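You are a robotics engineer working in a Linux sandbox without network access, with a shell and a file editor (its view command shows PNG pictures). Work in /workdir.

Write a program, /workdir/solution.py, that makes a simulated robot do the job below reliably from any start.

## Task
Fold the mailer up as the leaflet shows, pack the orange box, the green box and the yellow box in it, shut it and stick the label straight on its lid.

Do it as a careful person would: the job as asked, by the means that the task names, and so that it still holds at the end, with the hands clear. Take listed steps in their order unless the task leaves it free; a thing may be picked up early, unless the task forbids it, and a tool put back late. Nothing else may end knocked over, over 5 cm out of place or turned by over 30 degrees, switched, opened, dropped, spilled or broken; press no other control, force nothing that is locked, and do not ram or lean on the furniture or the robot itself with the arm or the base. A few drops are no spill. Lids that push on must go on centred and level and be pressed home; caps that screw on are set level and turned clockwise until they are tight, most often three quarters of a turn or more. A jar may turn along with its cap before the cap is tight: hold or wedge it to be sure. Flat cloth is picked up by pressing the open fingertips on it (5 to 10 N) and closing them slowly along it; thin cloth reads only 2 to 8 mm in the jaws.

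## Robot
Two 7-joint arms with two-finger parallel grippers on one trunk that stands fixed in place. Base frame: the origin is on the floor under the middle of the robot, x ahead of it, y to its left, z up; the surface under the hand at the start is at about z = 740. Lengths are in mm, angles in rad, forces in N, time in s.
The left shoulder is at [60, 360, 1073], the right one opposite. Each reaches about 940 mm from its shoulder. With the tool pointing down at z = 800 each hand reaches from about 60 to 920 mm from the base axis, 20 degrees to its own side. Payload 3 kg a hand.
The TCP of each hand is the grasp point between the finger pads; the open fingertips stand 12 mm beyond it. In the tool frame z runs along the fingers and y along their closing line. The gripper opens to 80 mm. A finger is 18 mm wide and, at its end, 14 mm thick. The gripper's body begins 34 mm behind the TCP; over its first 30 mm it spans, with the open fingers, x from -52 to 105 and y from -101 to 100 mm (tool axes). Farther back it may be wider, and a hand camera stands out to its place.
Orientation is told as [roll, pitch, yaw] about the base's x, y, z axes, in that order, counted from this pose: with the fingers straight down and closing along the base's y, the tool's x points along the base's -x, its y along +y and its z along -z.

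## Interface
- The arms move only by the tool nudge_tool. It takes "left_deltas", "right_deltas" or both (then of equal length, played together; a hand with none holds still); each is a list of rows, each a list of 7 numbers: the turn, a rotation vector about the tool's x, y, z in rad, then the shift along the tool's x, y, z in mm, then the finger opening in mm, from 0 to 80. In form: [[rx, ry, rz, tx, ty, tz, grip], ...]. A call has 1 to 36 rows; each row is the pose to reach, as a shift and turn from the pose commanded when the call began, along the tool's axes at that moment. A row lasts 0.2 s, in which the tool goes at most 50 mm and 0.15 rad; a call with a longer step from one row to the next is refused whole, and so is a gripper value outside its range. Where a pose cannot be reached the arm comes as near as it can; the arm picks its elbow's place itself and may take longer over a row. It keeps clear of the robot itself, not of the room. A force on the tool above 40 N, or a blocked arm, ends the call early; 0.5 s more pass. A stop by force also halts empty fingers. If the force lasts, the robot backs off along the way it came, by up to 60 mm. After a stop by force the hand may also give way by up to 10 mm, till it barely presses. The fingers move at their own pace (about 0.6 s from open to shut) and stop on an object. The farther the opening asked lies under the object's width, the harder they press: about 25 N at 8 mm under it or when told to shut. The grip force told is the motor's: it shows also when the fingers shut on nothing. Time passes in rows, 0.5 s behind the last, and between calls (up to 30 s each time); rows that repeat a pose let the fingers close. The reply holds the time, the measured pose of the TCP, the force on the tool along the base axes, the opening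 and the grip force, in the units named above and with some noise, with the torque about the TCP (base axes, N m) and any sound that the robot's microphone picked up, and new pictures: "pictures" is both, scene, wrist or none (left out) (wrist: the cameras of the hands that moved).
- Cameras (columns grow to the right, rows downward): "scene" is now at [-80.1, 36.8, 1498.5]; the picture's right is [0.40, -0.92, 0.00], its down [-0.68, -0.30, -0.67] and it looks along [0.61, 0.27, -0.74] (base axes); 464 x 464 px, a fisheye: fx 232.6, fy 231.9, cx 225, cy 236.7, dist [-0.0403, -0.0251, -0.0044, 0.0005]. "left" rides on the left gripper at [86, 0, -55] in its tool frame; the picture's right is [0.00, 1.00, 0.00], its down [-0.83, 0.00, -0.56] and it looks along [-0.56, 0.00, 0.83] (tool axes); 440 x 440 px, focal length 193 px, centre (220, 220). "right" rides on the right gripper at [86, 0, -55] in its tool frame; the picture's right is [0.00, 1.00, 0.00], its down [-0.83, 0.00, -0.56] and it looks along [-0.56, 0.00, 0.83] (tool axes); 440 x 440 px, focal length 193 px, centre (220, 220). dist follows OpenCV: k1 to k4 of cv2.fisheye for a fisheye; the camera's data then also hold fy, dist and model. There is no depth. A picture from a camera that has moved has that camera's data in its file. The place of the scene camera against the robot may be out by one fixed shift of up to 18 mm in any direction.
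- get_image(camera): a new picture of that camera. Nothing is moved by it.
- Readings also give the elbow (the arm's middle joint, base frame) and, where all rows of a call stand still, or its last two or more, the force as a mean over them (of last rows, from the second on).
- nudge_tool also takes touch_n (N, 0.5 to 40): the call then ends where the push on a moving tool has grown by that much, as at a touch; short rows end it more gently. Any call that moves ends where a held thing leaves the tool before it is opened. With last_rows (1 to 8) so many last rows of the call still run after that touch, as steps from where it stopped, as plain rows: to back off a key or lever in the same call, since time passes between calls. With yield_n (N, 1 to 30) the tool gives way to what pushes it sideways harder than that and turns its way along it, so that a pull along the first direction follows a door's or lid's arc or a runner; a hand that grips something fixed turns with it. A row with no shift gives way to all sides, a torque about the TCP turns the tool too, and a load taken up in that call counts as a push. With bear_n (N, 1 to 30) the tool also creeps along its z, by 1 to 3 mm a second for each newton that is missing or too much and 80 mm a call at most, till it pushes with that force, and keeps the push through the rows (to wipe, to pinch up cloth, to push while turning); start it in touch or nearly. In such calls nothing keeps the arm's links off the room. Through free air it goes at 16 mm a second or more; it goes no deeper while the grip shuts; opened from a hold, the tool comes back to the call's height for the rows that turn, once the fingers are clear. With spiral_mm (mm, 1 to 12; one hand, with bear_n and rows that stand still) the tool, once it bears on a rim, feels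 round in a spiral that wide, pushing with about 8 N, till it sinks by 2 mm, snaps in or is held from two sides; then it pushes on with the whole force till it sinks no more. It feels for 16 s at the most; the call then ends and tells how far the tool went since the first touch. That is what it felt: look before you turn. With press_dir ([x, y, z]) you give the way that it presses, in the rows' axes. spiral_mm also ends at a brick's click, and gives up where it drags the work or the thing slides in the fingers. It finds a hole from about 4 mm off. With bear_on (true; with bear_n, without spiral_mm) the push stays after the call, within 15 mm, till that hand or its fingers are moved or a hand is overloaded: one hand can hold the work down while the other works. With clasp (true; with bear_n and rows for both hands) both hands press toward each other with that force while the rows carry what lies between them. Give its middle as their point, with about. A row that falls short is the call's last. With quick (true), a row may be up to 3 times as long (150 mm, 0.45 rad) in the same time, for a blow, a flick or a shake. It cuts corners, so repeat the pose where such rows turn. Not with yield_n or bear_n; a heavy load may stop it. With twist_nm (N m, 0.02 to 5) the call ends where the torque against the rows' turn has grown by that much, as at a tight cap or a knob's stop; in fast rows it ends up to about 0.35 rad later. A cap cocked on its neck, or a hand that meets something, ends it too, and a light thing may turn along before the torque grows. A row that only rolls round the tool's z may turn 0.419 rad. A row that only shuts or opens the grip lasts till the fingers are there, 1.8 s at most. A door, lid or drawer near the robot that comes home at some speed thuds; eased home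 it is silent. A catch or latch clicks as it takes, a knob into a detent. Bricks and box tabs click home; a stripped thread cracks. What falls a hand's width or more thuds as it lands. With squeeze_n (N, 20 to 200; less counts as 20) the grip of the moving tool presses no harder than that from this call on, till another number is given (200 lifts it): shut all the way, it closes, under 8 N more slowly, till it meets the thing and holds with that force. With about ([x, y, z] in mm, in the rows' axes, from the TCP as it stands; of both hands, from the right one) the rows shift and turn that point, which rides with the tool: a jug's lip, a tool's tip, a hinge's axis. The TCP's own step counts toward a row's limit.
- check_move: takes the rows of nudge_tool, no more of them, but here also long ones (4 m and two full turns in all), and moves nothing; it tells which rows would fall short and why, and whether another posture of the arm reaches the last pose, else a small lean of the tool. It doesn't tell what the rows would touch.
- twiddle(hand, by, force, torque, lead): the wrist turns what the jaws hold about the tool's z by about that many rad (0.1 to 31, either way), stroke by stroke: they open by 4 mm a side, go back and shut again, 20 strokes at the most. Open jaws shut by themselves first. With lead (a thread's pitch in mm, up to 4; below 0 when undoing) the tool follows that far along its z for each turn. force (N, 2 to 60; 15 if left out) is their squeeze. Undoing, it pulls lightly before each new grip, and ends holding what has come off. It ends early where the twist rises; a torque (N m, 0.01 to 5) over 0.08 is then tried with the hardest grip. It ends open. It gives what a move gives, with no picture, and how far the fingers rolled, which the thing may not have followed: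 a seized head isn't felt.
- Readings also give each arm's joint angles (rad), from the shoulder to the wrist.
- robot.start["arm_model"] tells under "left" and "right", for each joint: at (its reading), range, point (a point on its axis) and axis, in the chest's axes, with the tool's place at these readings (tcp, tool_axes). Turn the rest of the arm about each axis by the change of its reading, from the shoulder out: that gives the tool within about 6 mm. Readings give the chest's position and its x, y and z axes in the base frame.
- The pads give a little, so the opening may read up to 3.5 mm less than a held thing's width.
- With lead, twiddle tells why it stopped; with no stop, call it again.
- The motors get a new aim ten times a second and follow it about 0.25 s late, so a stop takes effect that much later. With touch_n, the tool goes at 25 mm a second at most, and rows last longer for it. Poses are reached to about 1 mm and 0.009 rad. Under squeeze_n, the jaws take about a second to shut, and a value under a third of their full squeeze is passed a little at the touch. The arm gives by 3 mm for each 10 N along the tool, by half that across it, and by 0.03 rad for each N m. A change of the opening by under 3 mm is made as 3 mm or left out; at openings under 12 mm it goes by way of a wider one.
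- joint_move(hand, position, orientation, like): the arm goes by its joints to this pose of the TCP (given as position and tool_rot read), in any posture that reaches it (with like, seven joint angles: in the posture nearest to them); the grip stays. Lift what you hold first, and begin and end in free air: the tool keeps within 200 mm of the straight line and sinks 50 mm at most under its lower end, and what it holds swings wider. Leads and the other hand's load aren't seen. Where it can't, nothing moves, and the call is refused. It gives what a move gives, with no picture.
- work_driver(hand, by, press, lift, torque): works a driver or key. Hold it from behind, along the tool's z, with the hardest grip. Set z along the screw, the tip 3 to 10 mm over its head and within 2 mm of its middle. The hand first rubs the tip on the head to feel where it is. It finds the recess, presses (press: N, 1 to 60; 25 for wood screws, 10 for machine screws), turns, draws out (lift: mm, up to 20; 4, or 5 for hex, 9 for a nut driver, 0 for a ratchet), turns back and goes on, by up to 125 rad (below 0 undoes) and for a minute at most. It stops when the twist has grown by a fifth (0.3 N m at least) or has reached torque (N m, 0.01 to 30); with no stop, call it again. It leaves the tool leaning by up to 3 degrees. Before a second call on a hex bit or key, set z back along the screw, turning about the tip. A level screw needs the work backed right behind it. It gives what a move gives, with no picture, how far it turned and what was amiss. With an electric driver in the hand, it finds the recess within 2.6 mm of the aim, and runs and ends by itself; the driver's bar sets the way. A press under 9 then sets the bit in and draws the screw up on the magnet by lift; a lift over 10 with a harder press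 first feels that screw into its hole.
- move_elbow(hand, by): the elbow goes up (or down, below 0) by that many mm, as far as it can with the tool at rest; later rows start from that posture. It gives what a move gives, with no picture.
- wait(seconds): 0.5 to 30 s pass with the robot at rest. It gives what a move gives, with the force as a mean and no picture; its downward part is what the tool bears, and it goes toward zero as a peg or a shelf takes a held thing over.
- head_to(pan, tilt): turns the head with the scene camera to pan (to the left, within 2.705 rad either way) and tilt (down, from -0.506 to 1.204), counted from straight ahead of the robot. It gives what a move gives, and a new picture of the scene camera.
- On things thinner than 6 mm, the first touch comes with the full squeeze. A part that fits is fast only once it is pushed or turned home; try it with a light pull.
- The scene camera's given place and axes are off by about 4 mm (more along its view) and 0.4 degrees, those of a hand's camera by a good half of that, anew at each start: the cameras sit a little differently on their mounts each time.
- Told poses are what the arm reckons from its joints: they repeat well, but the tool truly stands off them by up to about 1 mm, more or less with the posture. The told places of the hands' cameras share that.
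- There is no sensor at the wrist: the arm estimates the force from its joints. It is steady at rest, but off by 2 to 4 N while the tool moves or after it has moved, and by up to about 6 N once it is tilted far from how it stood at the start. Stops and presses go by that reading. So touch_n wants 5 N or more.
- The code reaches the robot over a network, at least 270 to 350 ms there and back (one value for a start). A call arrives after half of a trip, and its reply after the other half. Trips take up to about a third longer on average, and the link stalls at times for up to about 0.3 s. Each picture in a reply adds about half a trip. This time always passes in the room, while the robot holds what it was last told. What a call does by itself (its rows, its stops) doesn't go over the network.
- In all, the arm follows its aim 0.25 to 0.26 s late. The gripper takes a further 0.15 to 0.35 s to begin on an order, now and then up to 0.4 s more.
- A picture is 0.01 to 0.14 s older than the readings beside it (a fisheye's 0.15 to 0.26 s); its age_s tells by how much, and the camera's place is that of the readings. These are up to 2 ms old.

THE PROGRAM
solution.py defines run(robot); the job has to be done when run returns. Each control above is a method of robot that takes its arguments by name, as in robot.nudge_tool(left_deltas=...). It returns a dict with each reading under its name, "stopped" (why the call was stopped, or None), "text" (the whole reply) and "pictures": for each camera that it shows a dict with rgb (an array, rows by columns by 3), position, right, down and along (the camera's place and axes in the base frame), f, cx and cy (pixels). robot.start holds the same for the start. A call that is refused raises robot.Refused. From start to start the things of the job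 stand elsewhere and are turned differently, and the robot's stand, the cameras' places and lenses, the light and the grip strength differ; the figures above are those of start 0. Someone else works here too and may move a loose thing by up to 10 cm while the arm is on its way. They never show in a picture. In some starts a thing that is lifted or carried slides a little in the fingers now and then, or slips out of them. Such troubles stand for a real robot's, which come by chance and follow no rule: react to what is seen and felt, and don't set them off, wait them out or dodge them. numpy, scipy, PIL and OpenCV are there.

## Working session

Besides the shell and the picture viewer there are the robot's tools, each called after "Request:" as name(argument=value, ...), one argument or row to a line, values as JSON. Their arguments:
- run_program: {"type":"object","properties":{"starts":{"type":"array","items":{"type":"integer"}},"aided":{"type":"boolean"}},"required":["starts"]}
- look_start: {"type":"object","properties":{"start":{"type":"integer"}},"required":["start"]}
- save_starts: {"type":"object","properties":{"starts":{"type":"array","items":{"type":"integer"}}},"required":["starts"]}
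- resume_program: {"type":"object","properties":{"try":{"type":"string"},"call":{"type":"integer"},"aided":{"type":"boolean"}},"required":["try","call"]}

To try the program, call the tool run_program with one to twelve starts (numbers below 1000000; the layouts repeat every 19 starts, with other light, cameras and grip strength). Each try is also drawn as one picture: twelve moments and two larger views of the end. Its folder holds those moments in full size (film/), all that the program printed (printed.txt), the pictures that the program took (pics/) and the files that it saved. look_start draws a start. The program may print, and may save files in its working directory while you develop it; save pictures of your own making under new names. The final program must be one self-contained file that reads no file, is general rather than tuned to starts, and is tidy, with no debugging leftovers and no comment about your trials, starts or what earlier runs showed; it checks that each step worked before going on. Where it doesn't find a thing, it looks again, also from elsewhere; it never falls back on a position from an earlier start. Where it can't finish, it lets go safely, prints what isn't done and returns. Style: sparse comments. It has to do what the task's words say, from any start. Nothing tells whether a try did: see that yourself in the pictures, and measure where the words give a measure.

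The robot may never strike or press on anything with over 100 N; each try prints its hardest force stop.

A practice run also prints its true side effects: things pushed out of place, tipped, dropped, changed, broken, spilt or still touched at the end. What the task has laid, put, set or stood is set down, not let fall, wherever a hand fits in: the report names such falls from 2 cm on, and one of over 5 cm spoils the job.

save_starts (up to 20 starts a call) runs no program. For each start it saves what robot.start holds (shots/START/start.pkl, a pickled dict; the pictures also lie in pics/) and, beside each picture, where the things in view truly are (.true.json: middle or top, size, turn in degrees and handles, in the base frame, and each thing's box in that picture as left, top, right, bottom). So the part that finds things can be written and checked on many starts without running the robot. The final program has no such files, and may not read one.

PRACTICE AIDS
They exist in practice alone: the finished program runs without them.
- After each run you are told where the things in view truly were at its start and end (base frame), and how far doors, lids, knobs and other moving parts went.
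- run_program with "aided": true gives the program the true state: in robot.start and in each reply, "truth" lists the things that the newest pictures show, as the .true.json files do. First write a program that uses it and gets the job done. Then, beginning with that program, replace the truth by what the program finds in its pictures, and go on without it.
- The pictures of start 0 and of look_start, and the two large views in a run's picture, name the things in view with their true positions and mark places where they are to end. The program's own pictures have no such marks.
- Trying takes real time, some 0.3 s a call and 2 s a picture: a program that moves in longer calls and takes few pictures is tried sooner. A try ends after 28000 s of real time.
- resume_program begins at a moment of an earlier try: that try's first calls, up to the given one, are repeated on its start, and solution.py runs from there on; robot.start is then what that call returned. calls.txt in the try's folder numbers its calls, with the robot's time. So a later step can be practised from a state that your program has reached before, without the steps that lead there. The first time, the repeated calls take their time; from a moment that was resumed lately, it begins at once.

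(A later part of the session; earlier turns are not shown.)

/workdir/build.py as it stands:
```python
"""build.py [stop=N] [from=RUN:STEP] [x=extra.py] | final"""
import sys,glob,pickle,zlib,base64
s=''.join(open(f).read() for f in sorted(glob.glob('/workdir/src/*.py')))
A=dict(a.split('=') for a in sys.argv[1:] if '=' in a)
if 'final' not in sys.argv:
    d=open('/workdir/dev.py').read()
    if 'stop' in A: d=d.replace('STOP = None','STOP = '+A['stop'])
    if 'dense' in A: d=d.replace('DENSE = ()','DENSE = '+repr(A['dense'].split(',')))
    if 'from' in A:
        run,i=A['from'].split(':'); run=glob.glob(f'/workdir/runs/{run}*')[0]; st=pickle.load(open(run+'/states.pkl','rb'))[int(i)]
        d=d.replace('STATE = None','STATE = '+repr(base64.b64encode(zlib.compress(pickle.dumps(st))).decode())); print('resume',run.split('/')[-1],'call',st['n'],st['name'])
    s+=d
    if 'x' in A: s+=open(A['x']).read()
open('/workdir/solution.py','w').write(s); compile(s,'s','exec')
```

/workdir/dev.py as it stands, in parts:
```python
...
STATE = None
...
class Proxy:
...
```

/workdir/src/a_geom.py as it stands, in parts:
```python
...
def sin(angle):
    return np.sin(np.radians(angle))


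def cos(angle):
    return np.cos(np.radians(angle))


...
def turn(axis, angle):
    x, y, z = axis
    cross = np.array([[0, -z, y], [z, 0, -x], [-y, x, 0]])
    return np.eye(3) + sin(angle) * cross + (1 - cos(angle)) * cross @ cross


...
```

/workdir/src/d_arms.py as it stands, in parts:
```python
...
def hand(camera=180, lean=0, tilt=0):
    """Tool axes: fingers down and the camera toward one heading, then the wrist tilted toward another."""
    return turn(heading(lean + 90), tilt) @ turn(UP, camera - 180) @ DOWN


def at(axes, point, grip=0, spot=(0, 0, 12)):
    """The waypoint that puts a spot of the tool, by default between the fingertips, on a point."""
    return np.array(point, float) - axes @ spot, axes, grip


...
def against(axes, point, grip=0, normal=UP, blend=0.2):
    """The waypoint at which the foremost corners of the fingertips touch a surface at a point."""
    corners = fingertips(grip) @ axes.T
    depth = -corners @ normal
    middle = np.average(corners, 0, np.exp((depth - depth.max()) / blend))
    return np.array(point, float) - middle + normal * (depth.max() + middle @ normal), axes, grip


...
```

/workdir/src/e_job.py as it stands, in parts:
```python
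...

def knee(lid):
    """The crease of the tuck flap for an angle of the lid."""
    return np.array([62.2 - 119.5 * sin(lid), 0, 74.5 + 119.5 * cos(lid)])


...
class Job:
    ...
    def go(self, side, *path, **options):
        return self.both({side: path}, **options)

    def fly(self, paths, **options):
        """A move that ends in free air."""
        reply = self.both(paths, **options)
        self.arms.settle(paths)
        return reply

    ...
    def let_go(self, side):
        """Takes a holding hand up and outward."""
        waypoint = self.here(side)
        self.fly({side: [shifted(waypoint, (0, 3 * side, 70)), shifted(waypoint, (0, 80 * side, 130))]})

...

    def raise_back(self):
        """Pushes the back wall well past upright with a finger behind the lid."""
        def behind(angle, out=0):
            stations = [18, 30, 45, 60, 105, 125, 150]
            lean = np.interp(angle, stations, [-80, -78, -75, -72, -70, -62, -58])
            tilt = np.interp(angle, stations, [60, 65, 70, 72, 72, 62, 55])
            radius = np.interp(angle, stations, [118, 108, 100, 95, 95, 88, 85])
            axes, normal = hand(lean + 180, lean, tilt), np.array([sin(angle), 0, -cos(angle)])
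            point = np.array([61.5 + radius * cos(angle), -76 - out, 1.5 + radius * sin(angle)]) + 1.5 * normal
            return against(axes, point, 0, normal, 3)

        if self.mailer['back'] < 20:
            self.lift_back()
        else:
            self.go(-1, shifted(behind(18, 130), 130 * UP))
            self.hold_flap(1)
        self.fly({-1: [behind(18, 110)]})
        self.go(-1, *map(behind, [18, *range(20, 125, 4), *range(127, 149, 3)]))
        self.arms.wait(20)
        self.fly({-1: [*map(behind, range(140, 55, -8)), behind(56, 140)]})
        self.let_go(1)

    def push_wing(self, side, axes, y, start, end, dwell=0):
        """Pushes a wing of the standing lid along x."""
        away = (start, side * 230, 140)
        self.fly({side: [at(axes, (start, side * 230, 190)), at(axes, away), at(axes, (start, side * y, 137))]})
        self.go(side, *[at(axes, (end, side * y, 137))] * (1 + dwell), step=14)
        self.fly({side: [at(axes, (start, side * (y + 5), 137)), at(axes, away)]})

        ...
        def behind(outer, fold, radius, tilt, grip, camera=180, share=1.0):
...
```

```bash
cd /workdir; for r in 065_start2 066_start0 066_start2 066_start9 066_start17 068_start4 068_start5; do echo "## $r"; grep -E "latch_wall" -A1 runs/$r/log.txt | grep -v "^--" | sed 's/ (.*tilt 0//; s/ t=[0-9]* latch_wall//; s/[lr]FE=[0-9]* //g; s/rW=[-0-9]*//' | awk '{printf "%s |", $0} /^ +T/ {print ""} !/^ +T/ && dense==0 {if (FILENAME=="-" && 0) print ""}' | sed 's/  */ /g' | fold -w 400 | head -14; echo; done 2>&1 | cut -c1-400 | head -90
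```

```text
## 065_start2
133:1002 l[7] e=-0.3,-5.5,0.3 w=27.0 lF=-2,-13,-0 rF=-1,6,24 | T (483.0,98.0,0.0) tilt 1 F=90 lBE=90 lO=90 lT=39 lI=116 rBE=90 rO=-3 |
134:1006 l[13] e=0.2,-1.5,0.6 w=18.4 rF=-1,7,24 | T F=90 lBE=90 lO=90 lT=49 lI=117 rBE=90 |
135:1006 l[13] e=0.6,1.5,0.6 w=9.4 lF=-1,4,2 rF=-2,4,24 | T F=90 lBE=90 lO=90 lT=55 lI=123 rBE=90 |
136:1007 l[8] e=1.2,1.7,9.0 w=9.0 lF=-5,9,23 rF=-1,4,24 | T F=90 lBE=90 lO=90 lT=59 lI=120 rBE=90 |
137:1012 l[12] e=1.5,2.7,9.9 w=9.4 lF=-8,9,26 rF=-1,4,24 | T F=90 lBE=90 lO=90 lT=61 lI=118 rBE=90 |
138:1012 l[13] e=1.8,2.5,9.8 w=9.4 lF=-8,11,26 rF=-1,4,24 | T F=90 lBE=90 lO=90 lT=68 lI=112 rBE=90 |
139:1012 l[13] e=2.0,2.6,9.3 w=9.4 lF=-5,9,24 rF=-2,2,25 | T F=90 lBE=90 lO=90 lT=76 lI=104 rBE=90 |
140:1012 l[13] e=2.0,2.4,9.5 w=9.4 lF=-4,10,24 rF=-1,2,24 heard: click, click | T F=90 lBE=90 lO=90 lT=85 lI=96 rBE=90 |
141:1015 l[5] e=1.2,0.7,0.4 w=9.4 rF=-2,2,25 | T F=90 lBE=90 lO=90 lT=85 lI=95 rBE=90 |
142:1017 l[7] e=-1.2,-1.0,-0.9 w=36.4 rF=-1,2,24 | T lBE=90 lO=90 lT=84 lI=96 rFE=80 |
188:1002 lF=-3,-1,12 r[7] e=0.5,2.0,-0.7 w=2.9 rF=1,6,2 | T F=90 lO=90 lT=85 lI=95 rBE=90 rI=65 |
189:1007 lF=-2,-1,11 r[8] e=1.5,2.1,9.8 w=2.9 rF=-5,1,24 | T F=91 lO=90 lT=85 lI=95 rBE=90 rI=65 |
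190:1012 lF=-2,-2,11 r[12] e=1.8,1.5,9.4 w=2.9 rF=-3,-1,23 | T F=91 lO=90 lT=85 lI=95 rBE=90 rI=65 |
191:1012 lF=-2,-1,11 r[13] e=1.9,1.7,9.6 w=2.9 rF=-3,-0,22 | T F=91 lO=90 lT=85 lI=95 rBE=90 rI=65 |

## 066_start0
121:1004 l[7] e=-0.4,0.6,-0.5 w=9.1 rF=-2,-0,27 | T F=90 B=85 lBE=90 lO=90 lT=55 lI=123 rBE=88 |
122:1009 l[8] e=0.5,0.9,8.3 w=8.7 lF=-5,7,22 rF=-1,-0,26 | T F=90 B=85 lBE=90 lO=90 lT=60 lI=120 rBE=88 |
123:1014 l[12] e=0.8,2.0,10.0 w=9.1 lF=-4,7,24 rF=-1,-0,26 | T (486.0,48.0,-1.0) tilt 1 F=90 B=85 lBE=90 lO=90 lT=61 lI=119 rBE=88 rO=-3 |
124:1014 l[13] e=1.4,2.0,9.9 w=9.1 lF=-7,6,23 rF=-1,-0,26 | T (486.0,48.0,-1.0) tilt 1 F=90 B=85 lBE=90 lO=90 lT=65 lI=115 rBE=88 rO=-3 |
125:1014 l[13] e=1.7,1.9,9.8 w=9.1 lF=-3,6,21 rF=-1,-0,26 | T (486.0,48.0,-1.0) tilt 1 F=90 B=85 lBE=90 lO=90 lT=70 lI=110 rBE=88 |
126:1014 l[13] e=2.0,1.8,9.5 w=9.5 lF=-2,7,23 rF=-1,-1,26 heard: click, click | T (486.0,47.0,-1.0) tilt 1 F=90 B=88 lBE=90 lO=90 lT=80 lI=101 rBE=88 |
127:1017 l[5] e=0.8,0.4,0.7 w=9.1 rF=-1,-1,27 | T F=90 B=88 lBE=90 lO=90 lT=80 lI=101 rBE=88 |
128:1019 l[7] e=-1.0,0.2,-0.8 w=36.5 rF=-0,-1,26 | T F=90 lBE=90 lO=90 lT=79 lI=101 rBE=88 |
150:1004 r[7] e=0.1,0.8,0.7 w=0.0 | T F=90 B=88 lO=90 lT=89 lI=91 rBE=87 rT=15 rI=7 |
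151:1009 r[8] e=0.3,1.0,0.5 w=0.0 | T F=90 B=88 lO=90 lT=89 lI=91 rBE=87 rT=15 rI=7 |
152:1014 r[12] e=1.0,1.1,2.2 w=0.0 | T F=91 B=88 lO=90 lT=88 lI=91 rBE=87 rT=15 rI=7 |
153:1014 r[13] e=0.8,0.6,2.2 w=0.0 rF=1,1,4 | T F=91 B=88 lO=90 lT=88 lI=91 rBE=87 rT=15 rI=7 |
154:1014 r[13] e=1.0,0.8,2.0 w=0.0 rF=-1,1,5 | T F=91 B=88 lO=90 lT=88 lI=91 rBE=87 rT=15 rI=7 |
155:1014 r[13] e=0.9,1.0,2.2 w=0.0 rF=0,0,5 | T F=91 B=88 lO=90 lT=88 lI=91 rBE=87 rT=15 rI=6 |

## 066_start2
141:1004 l[7] e=-0.0,-0.4,0.2 w=9.4 lF=-5,1,-2 rF=-4,0,25 | T F=89 lBE=90 lO=90 lT=54 lI=124 rBE=88 |
142:1009 l[8] e=1.0,0.1,9.0 w=9.0 lF=-9,9,22 rF=-4,0,25 | T F=89 lBE=90 lO=90 lT=60 lI=120 rBE=88 |
143:1014 l[12] e=1.4,1.3,9.9 w=9.4 lF=-9,10,25 rF=-4,-0,25 | T (433.0,111.0,-1.0) tilt 1 F=89 lBE=90 lO=90 lT=63 lI=117 rBE=88 rO=-3 |
144:1014 l[13] e=1.7,1.2,8.5 w=9.4 lF=-7,8,20 rF=-4,-0,25 heard: click, click | T (433.0,111.0,-1.0) tilt 1 F=89 lBE=90 lO=90 lT=80 lI=101 rBE=88 |
145:1017 l[4] e=1.4,-0.1,1.0 w=9.4 rF=-4,-1,25 | T F=89 lBE=90 lO=90 lT=80 lI=100 rBE=88 |
146:1019 l[7] e=-0.6,-0.5,-0.7 w=36.4 rF=-4,-0,25 | T lBE=90 lO=90 lT=79 lI=101 rBE=88 |
181:1004 lF=-5,2,23 r[7] e=-0.1,1.4,0.2 w=9.4 rF=1,5,-0 | T lBE=90 lO=90 lT=86 lI=95 rBE=90 rO=90 rT=54 rI=124 |
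182:1009 lF=-4,2,22 r[8] e=0.4,0.8,9.5 w=9.0 rF=-4,-1,25 | T lO=90 lT=86 lI=95 rBE=90 rO=90 rT=60 rI=120 |
183:1014 lF=-4,2,22 r[12] e=0.5,-0.0,9.0 w=9.0 rF=-3,-2,24 | T lO=90 lT=86 lI=95 rBE=90 rO=90 rT=61 rI=119 |
184:1014 lF=-4,2,22 r[13] e=0.5,-0.0,9.5 w=9.4 rF=-3,-2,24 | T lO=90 lT=86 lI=95 rBE=90 rO=90 rT=69 rI=111 |
185:1014 lF=-3,2,22 r[13] e=0.7,-0.1,9.3 w=9.4 rF=-1,-3,23 heard: click, click | T lO=90 lT=86 lI=95 rBE=90 rO=90 rT=80 rI=101 |
186:1017 lF=-5,2,23 r[5] e=0.6,0.6,0.9 w=9.4 | T lO=90 lT=86 lI=95 rBE=90 rO=90 rT=80 rI=101 |
187:1019 lF=-4,2,22 r[7] e=-1.2,-1.1,-0.6 w=36.4 | T lO=90 lT=86 lI=95 rBE=90 rO=90 rT=79 rI=101 |

## 066_start9
137:1004 l[7] e=-0.5,0.3,-1.0 w=8.6 rF=-6,-2,32 | T F=90 B=83 lBE=90 lO=90 lT=57 lI=122 rBE=88 |
138:1009 l[8] e=-0.3,0.3,10.5 w=8.6 lF=-8,4,32 rF=-4,-2,31 | T F=90 B=83 lBE=90 lO=90 lT=59 lI=121 rBE=88 |
139:1014 l[12] e=-0.0,1.8,9.1 w=8.8 lF=-6,6,28 rF=-4,-2,31 | T (421.0,-4.0,-1.0) tilt 1 F=90 B=83 lBE=90 lO=90 lT=61 lI=119 rBE=88 |
140:1014 l[13] e=0.4,1.7,9.9 w=8.6 lF=-10,7,32 rF=-4,-2,31 | T (421.0,-4.0,-1.0) tilt 1 F=90 B=83 lBE=90 lO=90 lT=60 lI=120 rBE=88 rO=-4 |
141:1014 l[13] e=0.7,1.7,10.2 w=8.8 lF=-5,7,30 rF=-4,-2,31 | T (421.0,-4.0,-1.0) tilt 2 F=90 B=83 lBE=90 lO=90 lT=61 lI=118 rBE=88 rO=-6 |
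142:1014 l[13] e=0.9,1.5,10.2 w=8.8 lF=-6,8,30 rF=-4,-3,31 | T (422.0,-4.0,-1.0) tilt 1 F=90 B=83 lBE=90 lO=90 lT=62 lI=118 rBE=88 rO=-5 |
143:1014 l[13] e=1.2,1.3,10.0 w=8.8 lF=-5,8,31 rF=-3,-3,30 | T (422.0,-4.0,-1.0) tilt 2 F=90 B=83 lBE=90 lO=90 lT=63 lI=117 rBE=88 rO=-6 rI=3 |
144:1014 l[13] e=1.5,1.2,10.2 w=8.8 lF=-5,5,32 rF=-3,-3,31 | T (422.0,-5.0,-1.0) tilt 2 F=90 B=83 lBE=90 lO=90 lT=64 lI=116 rBE=88 rO=-6 rI=3 |
145:1014 l[13] e=1.7,1.0,10.2 w=8.8 lF=-5,6,30 rF=-3,-4,31 | T (422.0,-5.0,-1.0) tilt 2 F=90 B=83 lBE=90 lO=90 lT=66 lI=114 rBE=88 rO=-6 |
146:1014 l[13] e=1.7,1.4,10.2 w=8.8 lF=-4,5,30 rF=-3,-4,31 | T (422.0,-5.0,-1.0) tilt 2 F=90 B=83 lBE=90 lO=90 lT=68 lI=112 rBE=88 rO=-6 rI=3 |
147:1014 l[13] e=1.7,1.3,9.8 w=9.0 lF=-3,5,29 rF=-3,-4,31 | T (422.0,-5.0,-1.0) tilt 2 F=90 B=83 lBE=90 lO=90 lT=72 lI=108 rBE=88 rO=-5 |
148:1014 l[13] e=1.8,1.0,9.4 w=9.0 lF=-2,5,30 rF=-3,-4,31 heard: click, click | T (422.0,-5.0,-1.0) tilt 1 F=90 B=87 lBE=90 lO=90 lT=80 lI=101 rBE=88 rO=-5 |
149:1017 l[5] e=1.1,-0.8,0.8 w=9.0 rF=-4,-3,32 | T F=90 B=88 lBE=90 lO=90 lT=80 lI=101 rBE=88 |
150:1019 l[7] e=-1.4,0.6,-1.5 w=36.0 rF=-3,-4,31 | T lBE=90 lO=90 lT=79 lI=101 rBE=88 |

## 066_start17
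131:1004 l[7] e=-0.2,2.1,0.2 w=9.7 lF=0,5,2 rF=-2,-2,28 | T F=91 B=85 lO=90 lT=53 lI=125 rBE=81 |
132:1009 l[8] e=0.3,2.5,10.6 w=8.7 lF=-6,11,36 rF=-0,-2,27 | T F=91 B=85 lO=90 lT=60 lI=120 rBE=81 |
133:1014 l[12] e=0.4,3.5,8.8 w=9.0 lF=-5,11,31 rF=-1,-2,27 | T F=91 B=85 lO=90 lT=61 lI=119 rBE=81 |
134:1014 l[13] e=0.4,4.0,9.7 w=8.8 lF=-6,11,32 rF=-0,-2,26 | T (422.0,37.0,-1.0) tilt 1 F=91 B=85 lO=90 lT=61 lI=118 rBE=81 rO=-4 |
135:1014 l[13] e=0.9,3.8,9.9 w=9.0 lF=-4,13,34 rF=-0,-2,26 | T (422.0,37.0,-1.0) tilt 1 F=91 B=85 lO=90 lT=68 lI=112 rBE=81 rO=-3 |
136:1014 l[13] e=1.2,3.5,9.3 w=9.2 lF=-4,12,29 rF=-1,-3,27 | T (422.0,37.0,-1.0) tilt 1 F=91 B=85 lO=90 lT=75 lI=105 rBE=81 rO=-3 |
137:1014 l[13] e=1.2,3.6,9.5 w=9.3 lF=-2,11,30 rF=-0,-3,27 heard: click, click | T (422.0,37.0,-1.0) tilt 1 F=91 B=87 lO=90 lT=83 lI=97 rBE=81 rO=-3 |
138:1017 l[5] e=1.0,1.9,0.3 w=9.3 lF=2,5,1 rF=-1,-3,28 | T F=91 B=88 lO=90 lT=84 lI=97 rBE=81 |
139:1019 l[7] e=-1.1,-2.8,-0.1 w=36.2 rF=-1,-3,28 | T F=91 B=88 lO=90 lT=82 lI=97 rBE=81 |
168:1004 r[7] e=-0.6,1.0,1.0 w=0.0 | T lO=90 lT=92 lI=88 rBE=87 rT=143 rI=10 |
169:1009 r[8] e=-0.4,1.3,0.9 w=0.0 | T lO=90 lT=92 lI=88 rBE=96 rT=152 rI=10 |
170:1014 r[12] e=0.6,-0.2,3.0 w=0.0 rF=2,-2,6 | T lO=90 lT=92 lI=88 rBE=98 rT=154 rI=10 |
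171:1014 r[13] e=0.7,-0.3,2.9 w=0.0 rF=1,-2,4 | T lO=90 lT=92 lI=88 rBE=100 rT=154 rI=10 |
172:1014 r[13] e=0.9,-0.1,2.9 w=0.0 | T lO=90 lT=92 lI=88 rBE=100 rT=154 rI=10 |

## 068_start4
133:1012 l[7] e=0.0,-3.7,-0.7 w=15.4 STOP stopped in row 2 (right hand): the force on the tool passed its limit at 40 N (the reading | WITHDRAW stopped in row 2 (right hand): the force on the tool passed attempt:1216 <lambda>:1259 fold_wall:974 latch_wall:1012 go:655 both:652 move:555 |134 t=495 withdraw:715 l[13] e=-0.3,-0.2,-0.8 w=28.3 |149:1012 l[7] e=-0.8,1.4,-0.4 w=9.5 lF=1,5,0 rF=-4,-5,25 |1
50:1019 l[8] e=-0.5,1.9,8.7 w=8.7 lF=-6,9,24 rF=-3,-4,24 |151:1024 l[12] e=0.0,3.1,9.9 w=9.0 lF=-8,10,30 rF=-3,-4,24 |152:1024 l[13] e=0.4,3.2,10.0 w=9.0 lF=-5,10,29 rF=-3,-5,24 |153:1024 l[13] e=0.7,3.1,9.8 w=9.2 lF=-5,11,26 rF=-3,-5,24 |154:1024 l[13] e=0.8,2.9,9.4 w=9.5 lF=-5,12,27 rF=-3,-5,24 heard: click, click |155:1027 l[5] e=0.8,1.5,0.8 w=9.2 lF=1,7,2 rF=-4,-5,24 |156:1029 l[7] e=-1.1,-1.6
,-1.2 w=36.4 rF=-3,-5,24 |157 t=567 let_go:696 r[5] e=0.3,0.6,-0.6 w=79.8 |191:1012 lF=0,2,10 r[7] e=0.4,-0.4,-0.7 w=9.0 |192:1019 lF=1,3,8 r[8] e=0.5,-0.5,11.0 w=8.7 rF=-10,-7,25 |193:1024 lF=1,3,8 r[12] e=1.2,-1.2,9.1 w=9.0 rF=-9,-7,22 |194:1024 lF=1,3,8 r[13] e=1.4,-1.2,9.3 w=9.0 rF=-10,-8,22 |195:1024 lF=1,3,8 r[13] e=1.6,-1.2,10.2 w=9.0 rF=-6,-8,22 |196:1024 lF=1,4,8 r[13] e=1.7,-1.2,10.3 w=9
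.0 rF=-7,-7,22 |197:1024 lF=1,4,8 r[13] e=1.8,-1.1,10.2 w=9.0 rF=-9,-8,22 |198:1024 lF=1,4,7 r[13] e=1.9,-1.1,10.3 w=9.0 rF=-7,-7,22 |199:1024 lF=1,4,7 r[13] e=2.1,-1.0,10.0 w=9.0 rF=-9,-8,24 |200:1024 lF=1,5,7 r[13] e=2.2,-0.9,10.3 w=9.0 rF=-8,-5,23 |201:1024 lF=1,4,7 r[13] e=2.3,-0.9,10.2 w=9.0 rF=-7,-8,22 |202:1024 lF=1,5,7 r[13] e=2.4,-0.9,10.1 w=9.2 rF=-3,-6,21 |203:1024 lF=1,5,7 r[13] e=2.5,
-0.9,10.2 w=9.0 rF=-6,-7,23 |204:1024 lF=1,5,7 r[13] e=2.6,-0.9,10.2 w=9.2 rF=-4,-7,22 |205:1024 lF=0,5,7 r[13] e=2.8,-0.9,10.2 w=9.2 rF=-5,-9,24 |206:1024 lF=1,5,7 r[13] e=2.9,-1.2,9.3 w=9.2 rF=-5,-7,20 heard: click, click |207:1027 lF=-0,5,8 r[5] e=2.0,-0.4,0.6 w=9.2 |208:1029 lF=0,4,8 r[7] e=-1.0,0.6,-0.8 w=36.1 |209 t=749 let_go:696 l[5] e=0.1,0.4,0.0 w=0.0 |
## 068_start5
143:1012 l[7] e=-0.5,0.4,-0.3 w=9.0 rF=-1,-3,29 |144:1019 l[8] e=-0.6,0.5,9.7 w=9.0 lF=-6,8,32 rF=0,-3,28 |145:1024 l[12] e=-0.2,2.1,9.3 w=9.0 lF=-6,7,31 rF=0,-3,28 |146:1024 l[13] e=0.1,2.0,9.9 w=9.0 lF=-5,7,34 rF=0,-4,28 |147:1024 l[13] e=0.5,2.0,10.0 w=9.0 lF=-3,7,31 rF=0,-4,28 |148:1024 l[13] e=0.4,1.7,9.5 w=9.2 lF=-2,8,30 rF=0,-4,28 |149:1024 l[13] e=0.8,1.6,9.5 w=9.2 lF=-1,7,30 rF=0,-4,28 he
ard: click, click |150:1027 l[5] e=0.3,-0.1,0.8 w=9.2 rF=-1,-4,29 |151:1029 l[7] e=-0.2,-0.5,-0.7 w=36.4 rF=-0,-5,28 |152 t=532 let_go:696 r[5] e=-0.0,0.3,0.7 w=80.1 |179:1012 lF=0,2,15 r[7] e=0.0,-0.9,-0.4 w=10.9 |180:1019 lF=2,1,14 r[8] e=0.1,-2.1,10.2 w=8.7 rF=-8,-13,29 |181:1024 lF=1,1,14 r[12] e=0.8,-2.3,8.8 w=9.0 rF=-4,-10,23 |182:1024 lF=2,2,14 r[13] e=1.0,-2.1,9.9 w=9.0 rF=-6,-10,26 |183:1
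024 lF=2,2,13 r[13] e=1.2,-1.9,10.2 w=9.0 rF=-4,-10,26 |184:1024 lF=2,2,13 r[13] e=1.4,-1.8,10.3 w=9.0 rF=-5,-9,25 |185:1024 lF=2,2,12 r[13] e=1.6,-1.8,10.2 w=9.0 rF=-6,-10,26 |186:1024 lF=2,2,12 r[13] e=1.8,-1.7,10.1 w=9.0 rF=-4,-11,25 |187:1024 lF=2,2,12 r[13] e=1.8,-1.7,10.1 w=9.2 rF=-4,-8,24 |188:1024 lF=2,3,12 r[13] e=1.9,-1.5,9.7 w=9.2 rF=-2,-8,24 |189:1024 lF=2,3,12 r[13] e=1.9,-1.7,9.4 w=9
.5 rF=-3,-9,26 heard: click, click |190:1027 lF=1,3,12 r[5] e=1.3,-0.3,0.1 w=9.2 |191:1029 lF=1,3,12 r[7] e=-0.5,0.7,-0.5 w=36.4 |192 t=670 let_go:696 l[5] e=0.4,0.4,0.1 w=0.0 |
```

```bash
cd /workdir; cat > x_latch.py <<'E'

def run(robot):
    global PX, DENSE
    st = pickle.loads(zlib.decompress(base64.b64decode(STATE)))
    PX = px = Proxy(robot, N0); px.start = dict(robot.start, pictures={})
    job = px.job = Job(px); job.__dict__.update(st['job']); job.mailer.update(POSE)
    DENSE = ('trial',)
    side, x = SIDE, -5 if SIDE > 0 else -25
    def palm(z, tilt=0, grip=0, pitch=0, pivot=-14, dy=0):
        return at(turn((0, 1, 0), pitch) @ hand(180, -90 * side, tilt), (x, side * (95 + dy), z - 34 - pivot), grip, (0, 0, pivot))
    trial(job, side, palm)
E
cat > x1.py <<'E'
N0, POSE, SIDE = 126, dict(x=475.4, y=55.9, yaw=-0.2), 1
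def trial(job, side, palm):
    job.go(side, palm(82), palm(82, 0, 14), palm(82, 0, 14), palm(82, 0, 14))
    for tilt in (6, 9, 12, 15):
        job.go(side, palm(82, tilt, 14), palm(82, tilt, 14), swing=0.05)
        r = job.go(side, palm(69, tilt, 14), palm(69, tilt, 14), step=1.6)
        if 'click' in r['text']: break
        job.go(side, palm(82, tilt, 14), step=3)
E
cat x_latch.py x1.py > x.py; python3 build.py from=068_start1:8 x=x.py; cat > lt.sh <<'E'
#!/bin/bash
d=$(ls -d /workdir/runs/* | tail -1); sed 's/ (.*tilt / tilt/; s/ t=[0-9]* [a-z_]*:/:/; s/[lr]FE=[0-9]* //g; s/rW=[-0-9]*//' $d/log.txt | awk '/^ +T/ {print; next} {printf "%s |", $0}' | sed 's/  */ /g' | cut -c1-${1:-260}
E
chmod +x lt.sh
```

```text
resume 068_start1 call 96 fold and lock the left wall
```

Request:
resume_program(
  try="068_start1",
  call=126,
  aided=true,
)

```text
start 1: the program ran to its end; ended at 496 s after 13 calls; force stops 1, the hardest at 44 N; side effects: sk box right inner is still touched; sk box left inner is still touched; sk box left roll is still touched; picture: runs/069_start1/film.png
truly, at the start (base frame, mm): mailer middle [483.0, 99.0, 741.0], turned -61.0 degrees; orange box middle [537.0, -299.0, 756.0], turned -84.0 degrees; mailer inside top [486.0, 101.0, 743.0], turned -61.0 degrees; green box middle [621.0, -295.0, 756.0], turned -91.0 degrees; yellow box middle [705.0, -290.0, 756.0], turned -85.0 degrees; label middle [591.0, 443.0, 815.0], turned -96.0 degrees; mailer back wall middle [568.0, 147.0, 741.0], turned to -0.0 degrees (shut 90.0, open 0.0); mailer left back ear middle [507.0, 254.0, 741.0], turned to 0.0 degrees (shut 90.0, open 0.0); mailer lid middle [652.0, 195.0, 741.0], turned to -0.0 degrees (shut 90.0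, open 0.0); mailer left lid wing middle [597.0, 294.0, 741.0], turned to 0.0 degrees (shut 90.0, open 0.0); service kit board middle [622.0, -295.0, 744.0], turned -87.0 degrees; mailer left outer wall middle [417.0, 217.0, 741.0], turned to 0.0 degrees (shut 90.0, open 0.0); mailer right back ear middle [627.0, 40.0, 741.0], turned to 0.0 degrees (shut 90.0, open 0.0); mailer right lid wing middle [708.0, 95.0, 741.0], turned to 0.0 degrees (shut 90.0, open 0.0); mailer left wall top middle [397.0, 252.0, 741.0], turned to 0.0 degrees (shut 90.0, open 0.0); mailer tuck flap middle [733.0, 240.0, 741.0], turned to -0.0 degrees (shut 90.0, open 0.0)
truly, at the end (base frame, mm): mailer middle [478.0, 57.0, 746.0], turned -90.0 degrees; orange box middle [537.0, -299.0, 756.0], turned -84.0 degrees; mailer inside top [482.0, 57.0, 748.0], turned -90.0 degrees; label middle [591.0, 443.0, 815.0], turned -96.0 degrees; mailer left inner wall middle [478.0, 149.0, 786.0], turned to 109.9 degrees (shut 90.0, open 0.0); mailer left outer wall middle [478.0, 155.0, 783.0], turned to 90.0 degrees (shut 90.0, open 0.0); mailer right wall top middle [477.0, -118.0, 742.0], turned to 1.6 degrees (shut 90.0, open 0.0); mailer left front ear middle [445.0, 152.0, 782.0], turned to 89.6 degrees (shut 90.0, open 0.0); mailer right inner wall middle [477.0, -157.0, 741.0], turned to 2.1 degrees (shut 90.0, open 0.0); mailer left wall top middle [478.0, 152.0, 821.0], turned to 70.2 degrees (shut 90.0, open 0.0); mailer right outer wall middle [477.0, -78.0, 744.0], turned to -3.5 degrees (shut 90.0, open 0.0); mailer right front ear middle [443.0, -38.0, 782.0], turned to 89.1 degrees (shut 90.0, open 0.0); mailer right back ear middle [515.0, -39.0, 784.0], turned to 88.6 degrees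 (shut 90.0, open 0.0); mailer front wall middle [416.0, 57.0, 783.0], turned to 89.8 degrees (shut 90.0, open 0.0); mailer back wall middle [544.0, 56.0, 783.0], turned to 83.2 degrees (shut 90.0, open 0.0); mailer lid middle [554.0, 56.0, 879.0], turned to 0.9 degrees (shut 90.0, open 0.0)
truly, parts that move: mailer back wall turns from 90 (shut) to 0 (open) degrees: -0 at the start, -0 to 144 on the way, 83.2 at the end; mailer left back ear turns from 90 (shut) to 0 (open) degrees: 0 at the start, -18 to 146.8 on the way, 90 at the end; mailer lid turns from 90 (shut) to 0 (open) degrees: -0 at the start, -0.3 to 8.1 on the way, 0.9 at the end; mailer left lid wing turns from 90 (shut) to 0 (open) degrees: 0 at the start, 0 to 5.7 on the way, 1.2 at the end; mailer left outer wall turns from 90 (shut) to 0 (open) degrees: 0 at the start, -0.7 to 90.4 on the way, 90 at the end; mailer right back ear turns from 90 (shut) to 0 (open) degrees: 0 at the start, -18 to 150.7 on the way, 88.6 at the end; mailer right lid wing turns from 90 (shut) to 0 (open) degrees: 0 at the start, 0 to 70 on the way, 32.6 at the end; mailer left wall top turns from 90 (shut) to 0 (open) degrees: 0 at the start, -1.1 to 72.1 on the way, 70.2 at the end
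```

```bash
cd /workdir; ./lt.sh
```

```text
127:1401 l[4] e=-0.2,-0.7,0.5 w=13.9 rF=-3,-2,24 | T tilt0 F=90 lO=90 lT=52 lI=122 rBE=89
128:1403 l[4] e=-0.3,-1.5,1.5 w=14.0 lF=-0,-5,-2 rF=-3,-2,24 | T tilt0 F=90 lO=90 lT=54 lI=122 rBE=89
129:1404 l[10] e=-0.0,-2.1,9.1 w=13.7 lF=-8,-1,21 rF=-2,-2,24 | T tilt0 F=90 lO=90 lT=63 lI=114 rBE=89
130:1406 l[5] e=-0.1,-0.1,0.3 w=13.9 rF=-3,-2,24 | T tilt1 F=90 lO=90 lT=61 lI=118 rBE=89
131:1403 l[3] e=-0.4,-1.3,0.5 w=13.9 rF=-3,-2,24 | T tilt0 F=90 lO=90 lT=61 lI=119 rBE=89
132:1404 l[10] e=0.1,-1.7,8.7 w=13.7 lF=-7,-1,20 rF=-2,-2,24 | T tilt0 F=90 lO=90 lT=68 lI=112 rBE=89
133:1406 l[5] e=-0.0,-1.1,1.0 w=14.0 rF=-3,-2,24 | T tilt1 F=90 lO=90 lT=66 lI=114 rBE=89
134:1403 l[3] e=-0.0,-2.1,0.9 w=14.0 lF=-2,-4,-3 rF=-3,-1,24 | T tilt0 F=90 lO=90 lT=65 lI=115 rBE=89
135:1404 l[10] e=0.3,-2.4,8.0 w=13.7 lF=-5,-1,16 rF=-2,-1,23 | T tilt0 F=90 lO=90 lT=72 lI=109 rBE=89
136:1406 l[5] e=0.1,-2.2,0.6 w=14.0 lF=-1,-4,-2 rF=-3,-1,24 | T tilt0 F=90 lO=90 lT=69 lI=111 rBE=89
137:1403 l[3] e=-0.3,-3.1,0.9 w=14.4 lF=-1,-6,-2 rF=-2,-0,24 | T tilt0 F=90 lO=90 lT=68 lI=112 rBE=89
138:1404 l[10] e=-0.1,-2.5,7.4 w=14.2 lF=-5,-2,16 rF=-1,0,24 | T tilt1 F=90 lO=90 lT=72 lI=108 rBE=89
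139:1406 l[5] e=-0.4,-2.9,0.0 w=14.2 lF=-0,-6,-2 rF=-2,0,24 | T tilt0 F=90 lO=90 lT=71 lI=109 rBE=89 rO=-4
```

```bash
cd /workdir; cat > x1.py <<'E'
N0, POSE, SIDE = 126, dict(x=475.4, y=55.9, yaw=-0.2), 1
def trial(job, side, palm):
    z = 70
    r = job.go(side, palm(z), step=1.6)
    for i in range(14):
        if 'click' in r['text']: break
        z += np.clip((r['left_ft_force'][2] - 32) * 0.25, -1.5, 1.5)
        r = job.go(side, *[palm(z, 8)] * 3, *[palm(z, -3)] * 2, swing=0.045)
E
cat x_latch.py x1.py > x.py; python3 build.py from=068_start1:8 x=x.py
```

```text
resume 068_start1 call 96 fold and lock the left wall
```

Request:
resume_program(
  try="068_start1",
  call=126,
  aided=true,
)

```text
start 1: the program ran to its end; ended at 520 s after 15 calls; force stops 0; side effects: sk box right inner is still touched; sk box left side is still touched; sk box left inner is still touched; sk box left roll is still touched; picture: runs/070_start1/film.png
truly, at the start (base frame, mm): mailer middle [483.0, 99.0, 741.0], turned -61.0 degrees; orange box middle [537.0, -299.0, 756.0], turned -84.0 degrees; mailer inside top [486.0, 101.0, 743.0], turned -61.0 degrees; green box middle [621.0, -295.0, 756.0], turned -91.0 degrees; yellow box middle [705.0, -290.0, 756.0], turned -85.0 degrees; label middle [591.0, 443.0, 815.0], turned -96.0 degrees; mailer back wall middle [568.0, 147.0, 741.0], turned to -0.0 degrees (shut 90.0, open 0.0); mailer left back ear middle [507.0, 254.0, 741.0], turned to 0.0 degrees (shut 90.0, open 0.0); mailer lid middle [652.0, 195.0, 741.0], turned to -0.0 degrees (shut 90.0, open 0.0); mailer left lid wing middle [597.0, 294.0, 741.0], turned to 0.0 degrees (shut 90.0, open 0.0); service kit board middle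 [622.0, -295.0, 744.0], turned -87.0 degrees; mailer left outer wall middle [417.0, 217.0, 741.0], turned to 0.0 degrees (shut 90.0, open 0.0); mailer right back ear middle [627.0, 40.0, 741.0], turned to 0.0 degrees (shut 90.0, open 0.0); mailer right lid wing middle [708.0, 95.0, 741.0], turned to 0.0 degrees (shut 90.0, open 0.0); mailer left wall top middle [397.0, 252.0, 741.0], turned to 0.0 degrees (shut 90.0, open 0.0); mailer tuck flap middle [733.0, 240.0, 741.0], turned to -0.0 degrees (shut 90.0, open 0.0)
truly, at the end (base frame, mm): mailer middle [481.0, 54.0, 745.0], turned -91.0 degrees; orange box middle [537.0, -299.0, 756.0], turned -84.0 degrees; mailer inside top [485.0, 54.0, 747.0], turned -91.0 degrees; label middle [591.0, 443.0, 815.0], turned -96.0 degrees; mailer left inner wall middle [482.0, 148.0, 781.0], turned to 112.7 degrees (shut 90.0, open 0.0); mailer left outer wall middle [482.0, 154.0, 778.0], turned to 90.1 degrees (shut 90.0, open 0.0); mailer right wall top middle [478.0, -120.0, 742.0], turned to 2.3 degrees (shut 90.0, open 0.0); mailer left front ear middle [448.0, 151.0, 777.0], turned to 89.7 degrees (shut 90.0, open 0.0); mailer right inner wall middle [477.0, -159.0, 741.0], turned to 3.5 degrees (shut 90.0, open 0.0); mailer left wall top middle [482.0, 152.0, 816.0], turned to 67.3 degrees (shut 90.0, open 0.0); mailer right outer wall middle [478.0, -81.0, 745.0], turned to -8.0 degrees (shut 90.0, open 0.0); mailer right front ear middle [445.0, -39.0, 784.0], turned to 89.1 degrees (shut 90.0, open 0.0); mailer right back ear middle [517.0, -40.0, 787.0], turned to 88.6 degrees (shut 90.0, open 0.0); mailer front wall middle [419.0, 57.0, 781.0], turned to 89.8 degrees (shut 90.0, open 0.0); mailer back wall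 middle [546.0, 55.0, 782.0], turned to 83.2 degrees (shut 90.0, open 0.0); mailer lid middle [557.0, 58.0, 877.0], turned to 0.9 degrees (shut 90.0, open 0.0)
truly, parts that move: mailer back wall turns from 90 (shut) to 0 (open) degrees: -0 at the start, -0 to 83.2 on the way, 83.2 at the end; mailer left back ear turns from 90 (shut) to 0 (open) degrees: 0 at the start, 0 to 0 on the way, 0 at the end; mailer lid turns from 90 (shut) to 0 (open) degrees: -0 at the start, -0 to 0.9 on the way, 0.9 at the end; mailer left lid wing turns from 90 (shut) to 0 (open) degrees: 0 at the start, 0 to 0 on the way, 0 at the end; mailer left outer wall turns from 90 (shut) to 0 (open) degrees: 0 at the start, 0 to 90.4 on the way, 90.1 at the end; mailer right back ear turns from 90 (shut) to 0 (open) degrees: 0 at the start, 0 to 88.6 on the way, 88.6 at the end; mailer right lid wing turns from 90 (shut) to 0 (open) degrees: 0 at the start, 0 to 32.6 on the way, 32.6 at the end; mailer left wall top turns from 90 (shut) to 0 (open) degrees: 0 at the start, 0 to 67.3 on the way, 67.3 at the end
```

```bash
cd /workdir; ./lt.sh
```

```text
127:1402 l[8] e=0.2,0.1,11.3 w=8.5 lF=-10,4,27 rF=-2,-2,23 | T tilt0 F=90 B=82 lO=90 lT=58 lI=121 rBE=89 
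128:1406 l[12] e=0.3,1.4,11.4 w=8.6 lF=-9,6,27 rF=-1,-2,23 | T tilt1 F=90 B=82 lO=90 lT=60 lI=120 rBE=89 rO=-3
129:1406 l[13] e=0.9,1.4,11.8 w=8.8 lF=-8,8,28 rF=-1,-2,23 | T tilt1 F=90 B=82 lO=90 lT=60 lI=120 rBE=89 rO=-3
130:1406 l[13] e=1.2,1.7,12.0 w=8.6 lF=-6,9,27 rF=-1,-3,23 | T tilt2 F=90 B=82 lO=90 lT=60 lI=120 rBE=89 rO=-6 rI=3
131:1406 l[13] e=1.5,1.5,13.3 w=8.6 lF=-6,10,31 rF=-1,-3,23 | T tilt2 F=90 B=83 lO=90 lT=60 lI=119 rBE=89 rO=-7 rI=3
132:1406 l[13] e=1.9,1.5,13.6 w=8.6 lF=-6,9,31 rF=-0,-3,23 | T tilt2 F=90 B=83 lO=90 lT=60 lI=119 rBE=89 rO=-7 rI=3
133:1406 l[13] e=2.1,1.3,13.8 w=8.6 lF=-6,7,32 rF=-0,-3,23 | T tilt2 F=90 B=83 lO=90 lT=60 lI=119 rBE=89 rO=-7 rI=3
134:1406 l[13] e=2.3,1.2,13.7 w=8.6 lF=-6,5,31 rF=0,-4,23 | T tilt2 F=90 B=83 lO=90 lT=61 lI=119 rBE=89 rO=-7 rI=3
135:1406 l[13] e=2.5,1.2,13.5 w=8.6 lF=-6,7,30 rF=1,-4,22 | T tilt2 F=90 B=83 lO=90 lT=61 lI=118 rBE=89 rO=-7 rI=3
136:1406 l[13] e=2.6,1.1,14.0 w=8.6 lF=-3,6,31 rF=0,-4,23 | T tilt2 F=90 B=83 lO=90 lT=62 lI=118 rBE=89 rO=-8 rI=3
137:1406 l[13] e=2.7,1.0,14.2 w=8.6 lF=-3,6,33 rF=1,-4,23 | T tilt2 F=90 B=83 lO=90 lT=63 lI=117 rBE=89 rO=-7 rI=3
138:1406 l[13] e=2.8,1.0,13.9 w=8.6 lF=-3,6,31 rF=1,-4,23 | T tilt2 F=90 B=83 lO=90 lT=63 lI=116 rBE=89 rO=-8 rI=3
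139:1406 l[13] e=2.9,1.0,14.1 w=8.8 lF=-2,7,31 rF=1,-4,23 | T tilt2 F=90 B=83 lO=90 lT=64 lI=116 rBE=89 rO=-8 rI=4
140:1406 l[13] e=3.3,0.7,14.3 w=8.8 lF=-4,6,33 rF=1,-4,23 | T tilt2 F=90 B=83 lO=90 lT=66 lI=114 rBE=89 rO=-8 rI=3
141:1406 l[13] e=3.4,0.8,13.9 w=8.8 lF=-2,7,30 rF=1,-4,23 | T tilt2 F=90 B=83 lO=90 lT=67 lI=113 rBE=89 rO=-8 rI=3
```

```bash
cd /workdir; python3 - <<'E'
p='src/e_job.py'; s=open(p).read()
old=s[s.index("        def behind(angle, out=0):\n            stations"):s.index("        if self.mailer['back'] < 20:")]
s=s.replace(old,'')
s=s.replace('''def knee(lid):''','''def behind_lid(angle, out=0):
    """The right fingertips on the lid's outside, just beyond the back wall, which has risen by an angle."""
    stations = [18, 30, 45, 60, 105, 125, 150]
    lean = np.interp(angle, stations, [-80, -78, -75, -72, -70, -62, -58])
    tilt = np.interp(angle, stations, [60, 65, 70, 72, 72, 62, 55])
    radius = np.interp(angle, stations, [118, 108, 100, 95, 95, 88, 85])
    axes, normal = hand(lean + 180, lean, tilt), np.array([sin(angle), 0, -cos(angle)])
    point = np.array([61.5 + radius * cos(angle), -76 - out, 1.5 + radius * sin(angle)]) + 1.5 * normal
    return against(axes, point, 0, normal, 3)


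def knee(lid):''')
a=s.index("    def raise_back(self):"); b=s.index("    def push_wing(")
s=s[:a]+s[a:b].replace('behind(','behind_lid(').replace('map(behind,','map(behind_lid,')+s[b:]
open(p,'w').write(s)
E
cat > x1.py <<'E'
N0, POSE, SIDE = 126, dict(x=475.4, y=55.9, yaw=-0.2), 1
def trial(job, side, palm):
    job.let_go(-1)
    job.fly({-1: [behind_lid(68, 130), behind_lid(68)]})
    job.go(-1, behind_lid(80), behind_lid(91), step=5)
    job.go(side, palm(82), palm(82, 0, 14), palm(82, 0, 14), palm(82, 0, 14))
    for tilt in (9, 12, 15):
        job.go(side, palm(82, tilt, 14), palm(82, tilt, 14), swing=0.05)
        r = job.go(side, palm(67, tilt, 14), palm(67, tilt, 14), step=1.6)
        if 'click' in r['text']: break
        job.go(side, palm(80, tilt, 14), step=3)
E
cat x_latch.py x1.py > x.py; python3 build.py from=068_start1:8 x=x.py
```

```text
resume 068_start1 call 96 fold and lock the left wall
```

Request:
resume_program(
  try="068_start1",
  call=126,
  aided=true,
)

```text
start 1: the program ran to its end; ended at 494 s after 11 calls; force stops 0; side effects: sk box left side is still touched; sk box right dust is still touched; sk box left roll is still touched; picture: runs/071_start1/film.png
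truly, at the start (base frame, mm): mailer middle [483.0, 99.0, 741.0], turned -61.0 degrees; orange box middle [537.0, -299.0, 756.0], turned -84.0 degrees; mailer inside top [486.0, 101.0, 743.0], turned -61.0 degrees; green box middle [621.0, -295.0, 756.0], turned -91.0 degrees; yellow box middle [705.0, -290.0, 756.0], turned -85.0 degrees; label middle [591.0, 443.0, 815.0], turned -96.0 degrees; mailer back wall middle [568.0, 147.0, 741.0], turned to -0.0 degrees (shut 90.0, open 0.0); mailer left back ear middle [507.0, 254.0, 741.0], turned to 0.0 degrees (shut 90.0, open 0.0); mailer lid middle [652.0, 195.0, 741.0], turned to -0.0 degrees (shut 90.0, open 0.0); mailer left lid wing middle [597.0, 294.0, 741.0], turned to 0.0 degrees (shut 90.0, open 0.0); service kit board middle [622.0, -295.0, 744.0], turned -87.0 degrees; mailer left outer wall middle [417.0, 217.0, 741.0], turned to 0.0 degrees (shut 90.0, open 0.0); mailer right back ear middle [627.0, 40.0, 741.0], turned to 0.0 degrees (shut 90.0, open 0.0); mailer right lid wing middle [708.0, 95.0, 741.0], turned to 0.0 degrees (shut 90.0, open 0.0); mailer left wall top middle [397.0, 252.0, 741.0], turned to 0.0 degrees (shut 90.0, open 0.0); mailer tuck flap middle [733.0, 240.0, 741.0], turned to -0.0 degrees (shut 90.0, open 0.0)
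truly, at the end (base frame, mm): mailer middle [474.0, 59.0, 742.0], turned -93.0 degrees; orange box middle [537.0, -299.0, 756.0], turned -84.0 degrees; mailer inside top [478.0, 59.0, 743.0], turned -93.0 degrees; green box middle [621.0, -295.0, 756.0], turned -91.0 degrees; yellow box middle [705.0, -290.0, 756.0], turned -85.0 degrees; label middle [591.0, 443.0, 815.0], turned -96.0 degrees; mailer left inner wall middle [478.0, 150.0, 780.0], turned to 99.0 degrees (shut 90.0, open 0.0); mailer left outer wall middle [479.0, 157.0, 778.0], turned to 90.3 degrees (shut 90.0, open 0.0); mailer left front ear middle [445.0, 155.0, 777.0], turned to 89.9 degrees (shut 90.0, open 0.0); mailer left wall top middle [479.0, 154.0, 815.0], turned to 80.4 degrees (shut 90.0, open 0.0); mailer right lid wing middle [519.0, -51.0, 876.0], turned to 37.4 degrees (shut 90.0, open 0.0); mailer right back ear middle [505.0, -38.0, 779.0], turned to 88.6 degrees (shut 90.0, open 0.0); mailer lid middle [540.0, 56.0, 875.0], turned to -0.0 degrees (shut 90.0, open 0.0); mailer back wall middle [537.0, 56.0, 779.0], turned to 87.9 degrees (shut 90.0, open 0.0); mailer front wall middle [413.0, 62.0, 778.0], turned to 89.8 degrees (shut 90.0, open 0.0); mailer left lid wing middle [545.0, 171.0, 874.0], turned to 1.2 degrees (shut 90.0, open 0.0)
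truly, parts that move: mailer back wall turns from 90 (shut) to 0 (open) degrees: -0 at the start, -0 to 87.9 on the way, 87.9 at the end; mailer left back ear turns from 90 (shut) to 0 (open) degrees: 0 at the start, 0 to 90 on the way, 90 at the end; mailer lid turns from 90 (shut) to 0 (open) degrees: -0 at the start, -0 to 9.1 on the way, -0 at the end; mailer left lid wing turns from 90 (shut) to 0 (open) degrees: 0 at the start, 0 to 1.2 on the way, 1.2 at the end; mailer left outer wall turns from 90 (shut) to 0 (open) degrees: 0 at the start, 0 to 90.4 on the way, 90.3 at the end; mailer right back ear turns from 90 (shut) to 0 (open) degrees: 0 at the start, 0 to 88.6 on the way, 88.6 at the end; mailer right lid wing turns from 90 (shut) to 0 (open) degrees: 0 at the start, 0 to 38.7 on the way, 37.4 at the end; mailer left wall top turns from 90 (shut) to 0 (open) degrees: 0 at the start, 0 to 80.4 on the way, 80.4 at the end
```

```bash
cd /workdir; ./lt.sh
```

```text
127:707 r[5] e=-1.7,0.1,-8.9 w=79.9 | T tilt0 F=90 B=82 lBE=90 lO=90 lT=57 lI=122
128:1404 r[26] e=0.9,0.2,-0.6 w=0.0 | T tilt0 F=90 B=82 lO=90 lT=58 lI=122 rBE=89 
129:1405 lF=-6,4,3 r[9] e=2.5,-2.9,1.1 w=0.0 rF=7,-3,-3 | T tilt2 F=90 B=82 lid=9 lO=90 lT=59 lI=121 rBE=89 
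130:1406 l[4] e=0.5,-0.2,0.8 w=14.0 | T tilt1 F=90 B=86 lO=90 lT=54 lI=120 
131:1408 l[5] e=0.6,0.3,0.9 w=14.6 | T tilt0 F=90 B=86 lO=90 lT=55 lI=122 
132:1409 l[11] e=1.3,-0.7,10.2 w=15.3 lF=-7,5,25 | T tilt1 F=90 B=87 lO=90 lT=69 lI=108 
133:1411 l[5] e=0.4,-0.0,0.1 w=14.0 STOP stopped in row 5 (left hand): the held thing left the tool; the commanded pose is now the | T tilt1 F=90 B=88 lO=90 lT=63 lI=115 
134:1411 r[1] e=-0.4,-0.1,0.3 w=0.0 | T tilt1 F=90 B=88 lO=90 lT=62 lI=116 rBE=89 
135:1411 l[1] e=0.6,0.1,0.0 w=14.0 | T tilt1 F=90 B=88 lO=90 lT=62 lI=116 rBE=89 
136:1408 l[3] e=0.1,0.3,-0.1 w=14.0 | T tilt1 F=90 B=88 lO=90 lT=62 lI=117 rBE=89 
137:1409 l[11] e=1.0,-0.7,8.8 w=14.9 lF=-8,4,24 heard: click, click | T tilt0 F=90 B=88 lO=90 lT=80 lI=99 rBE=89 
```

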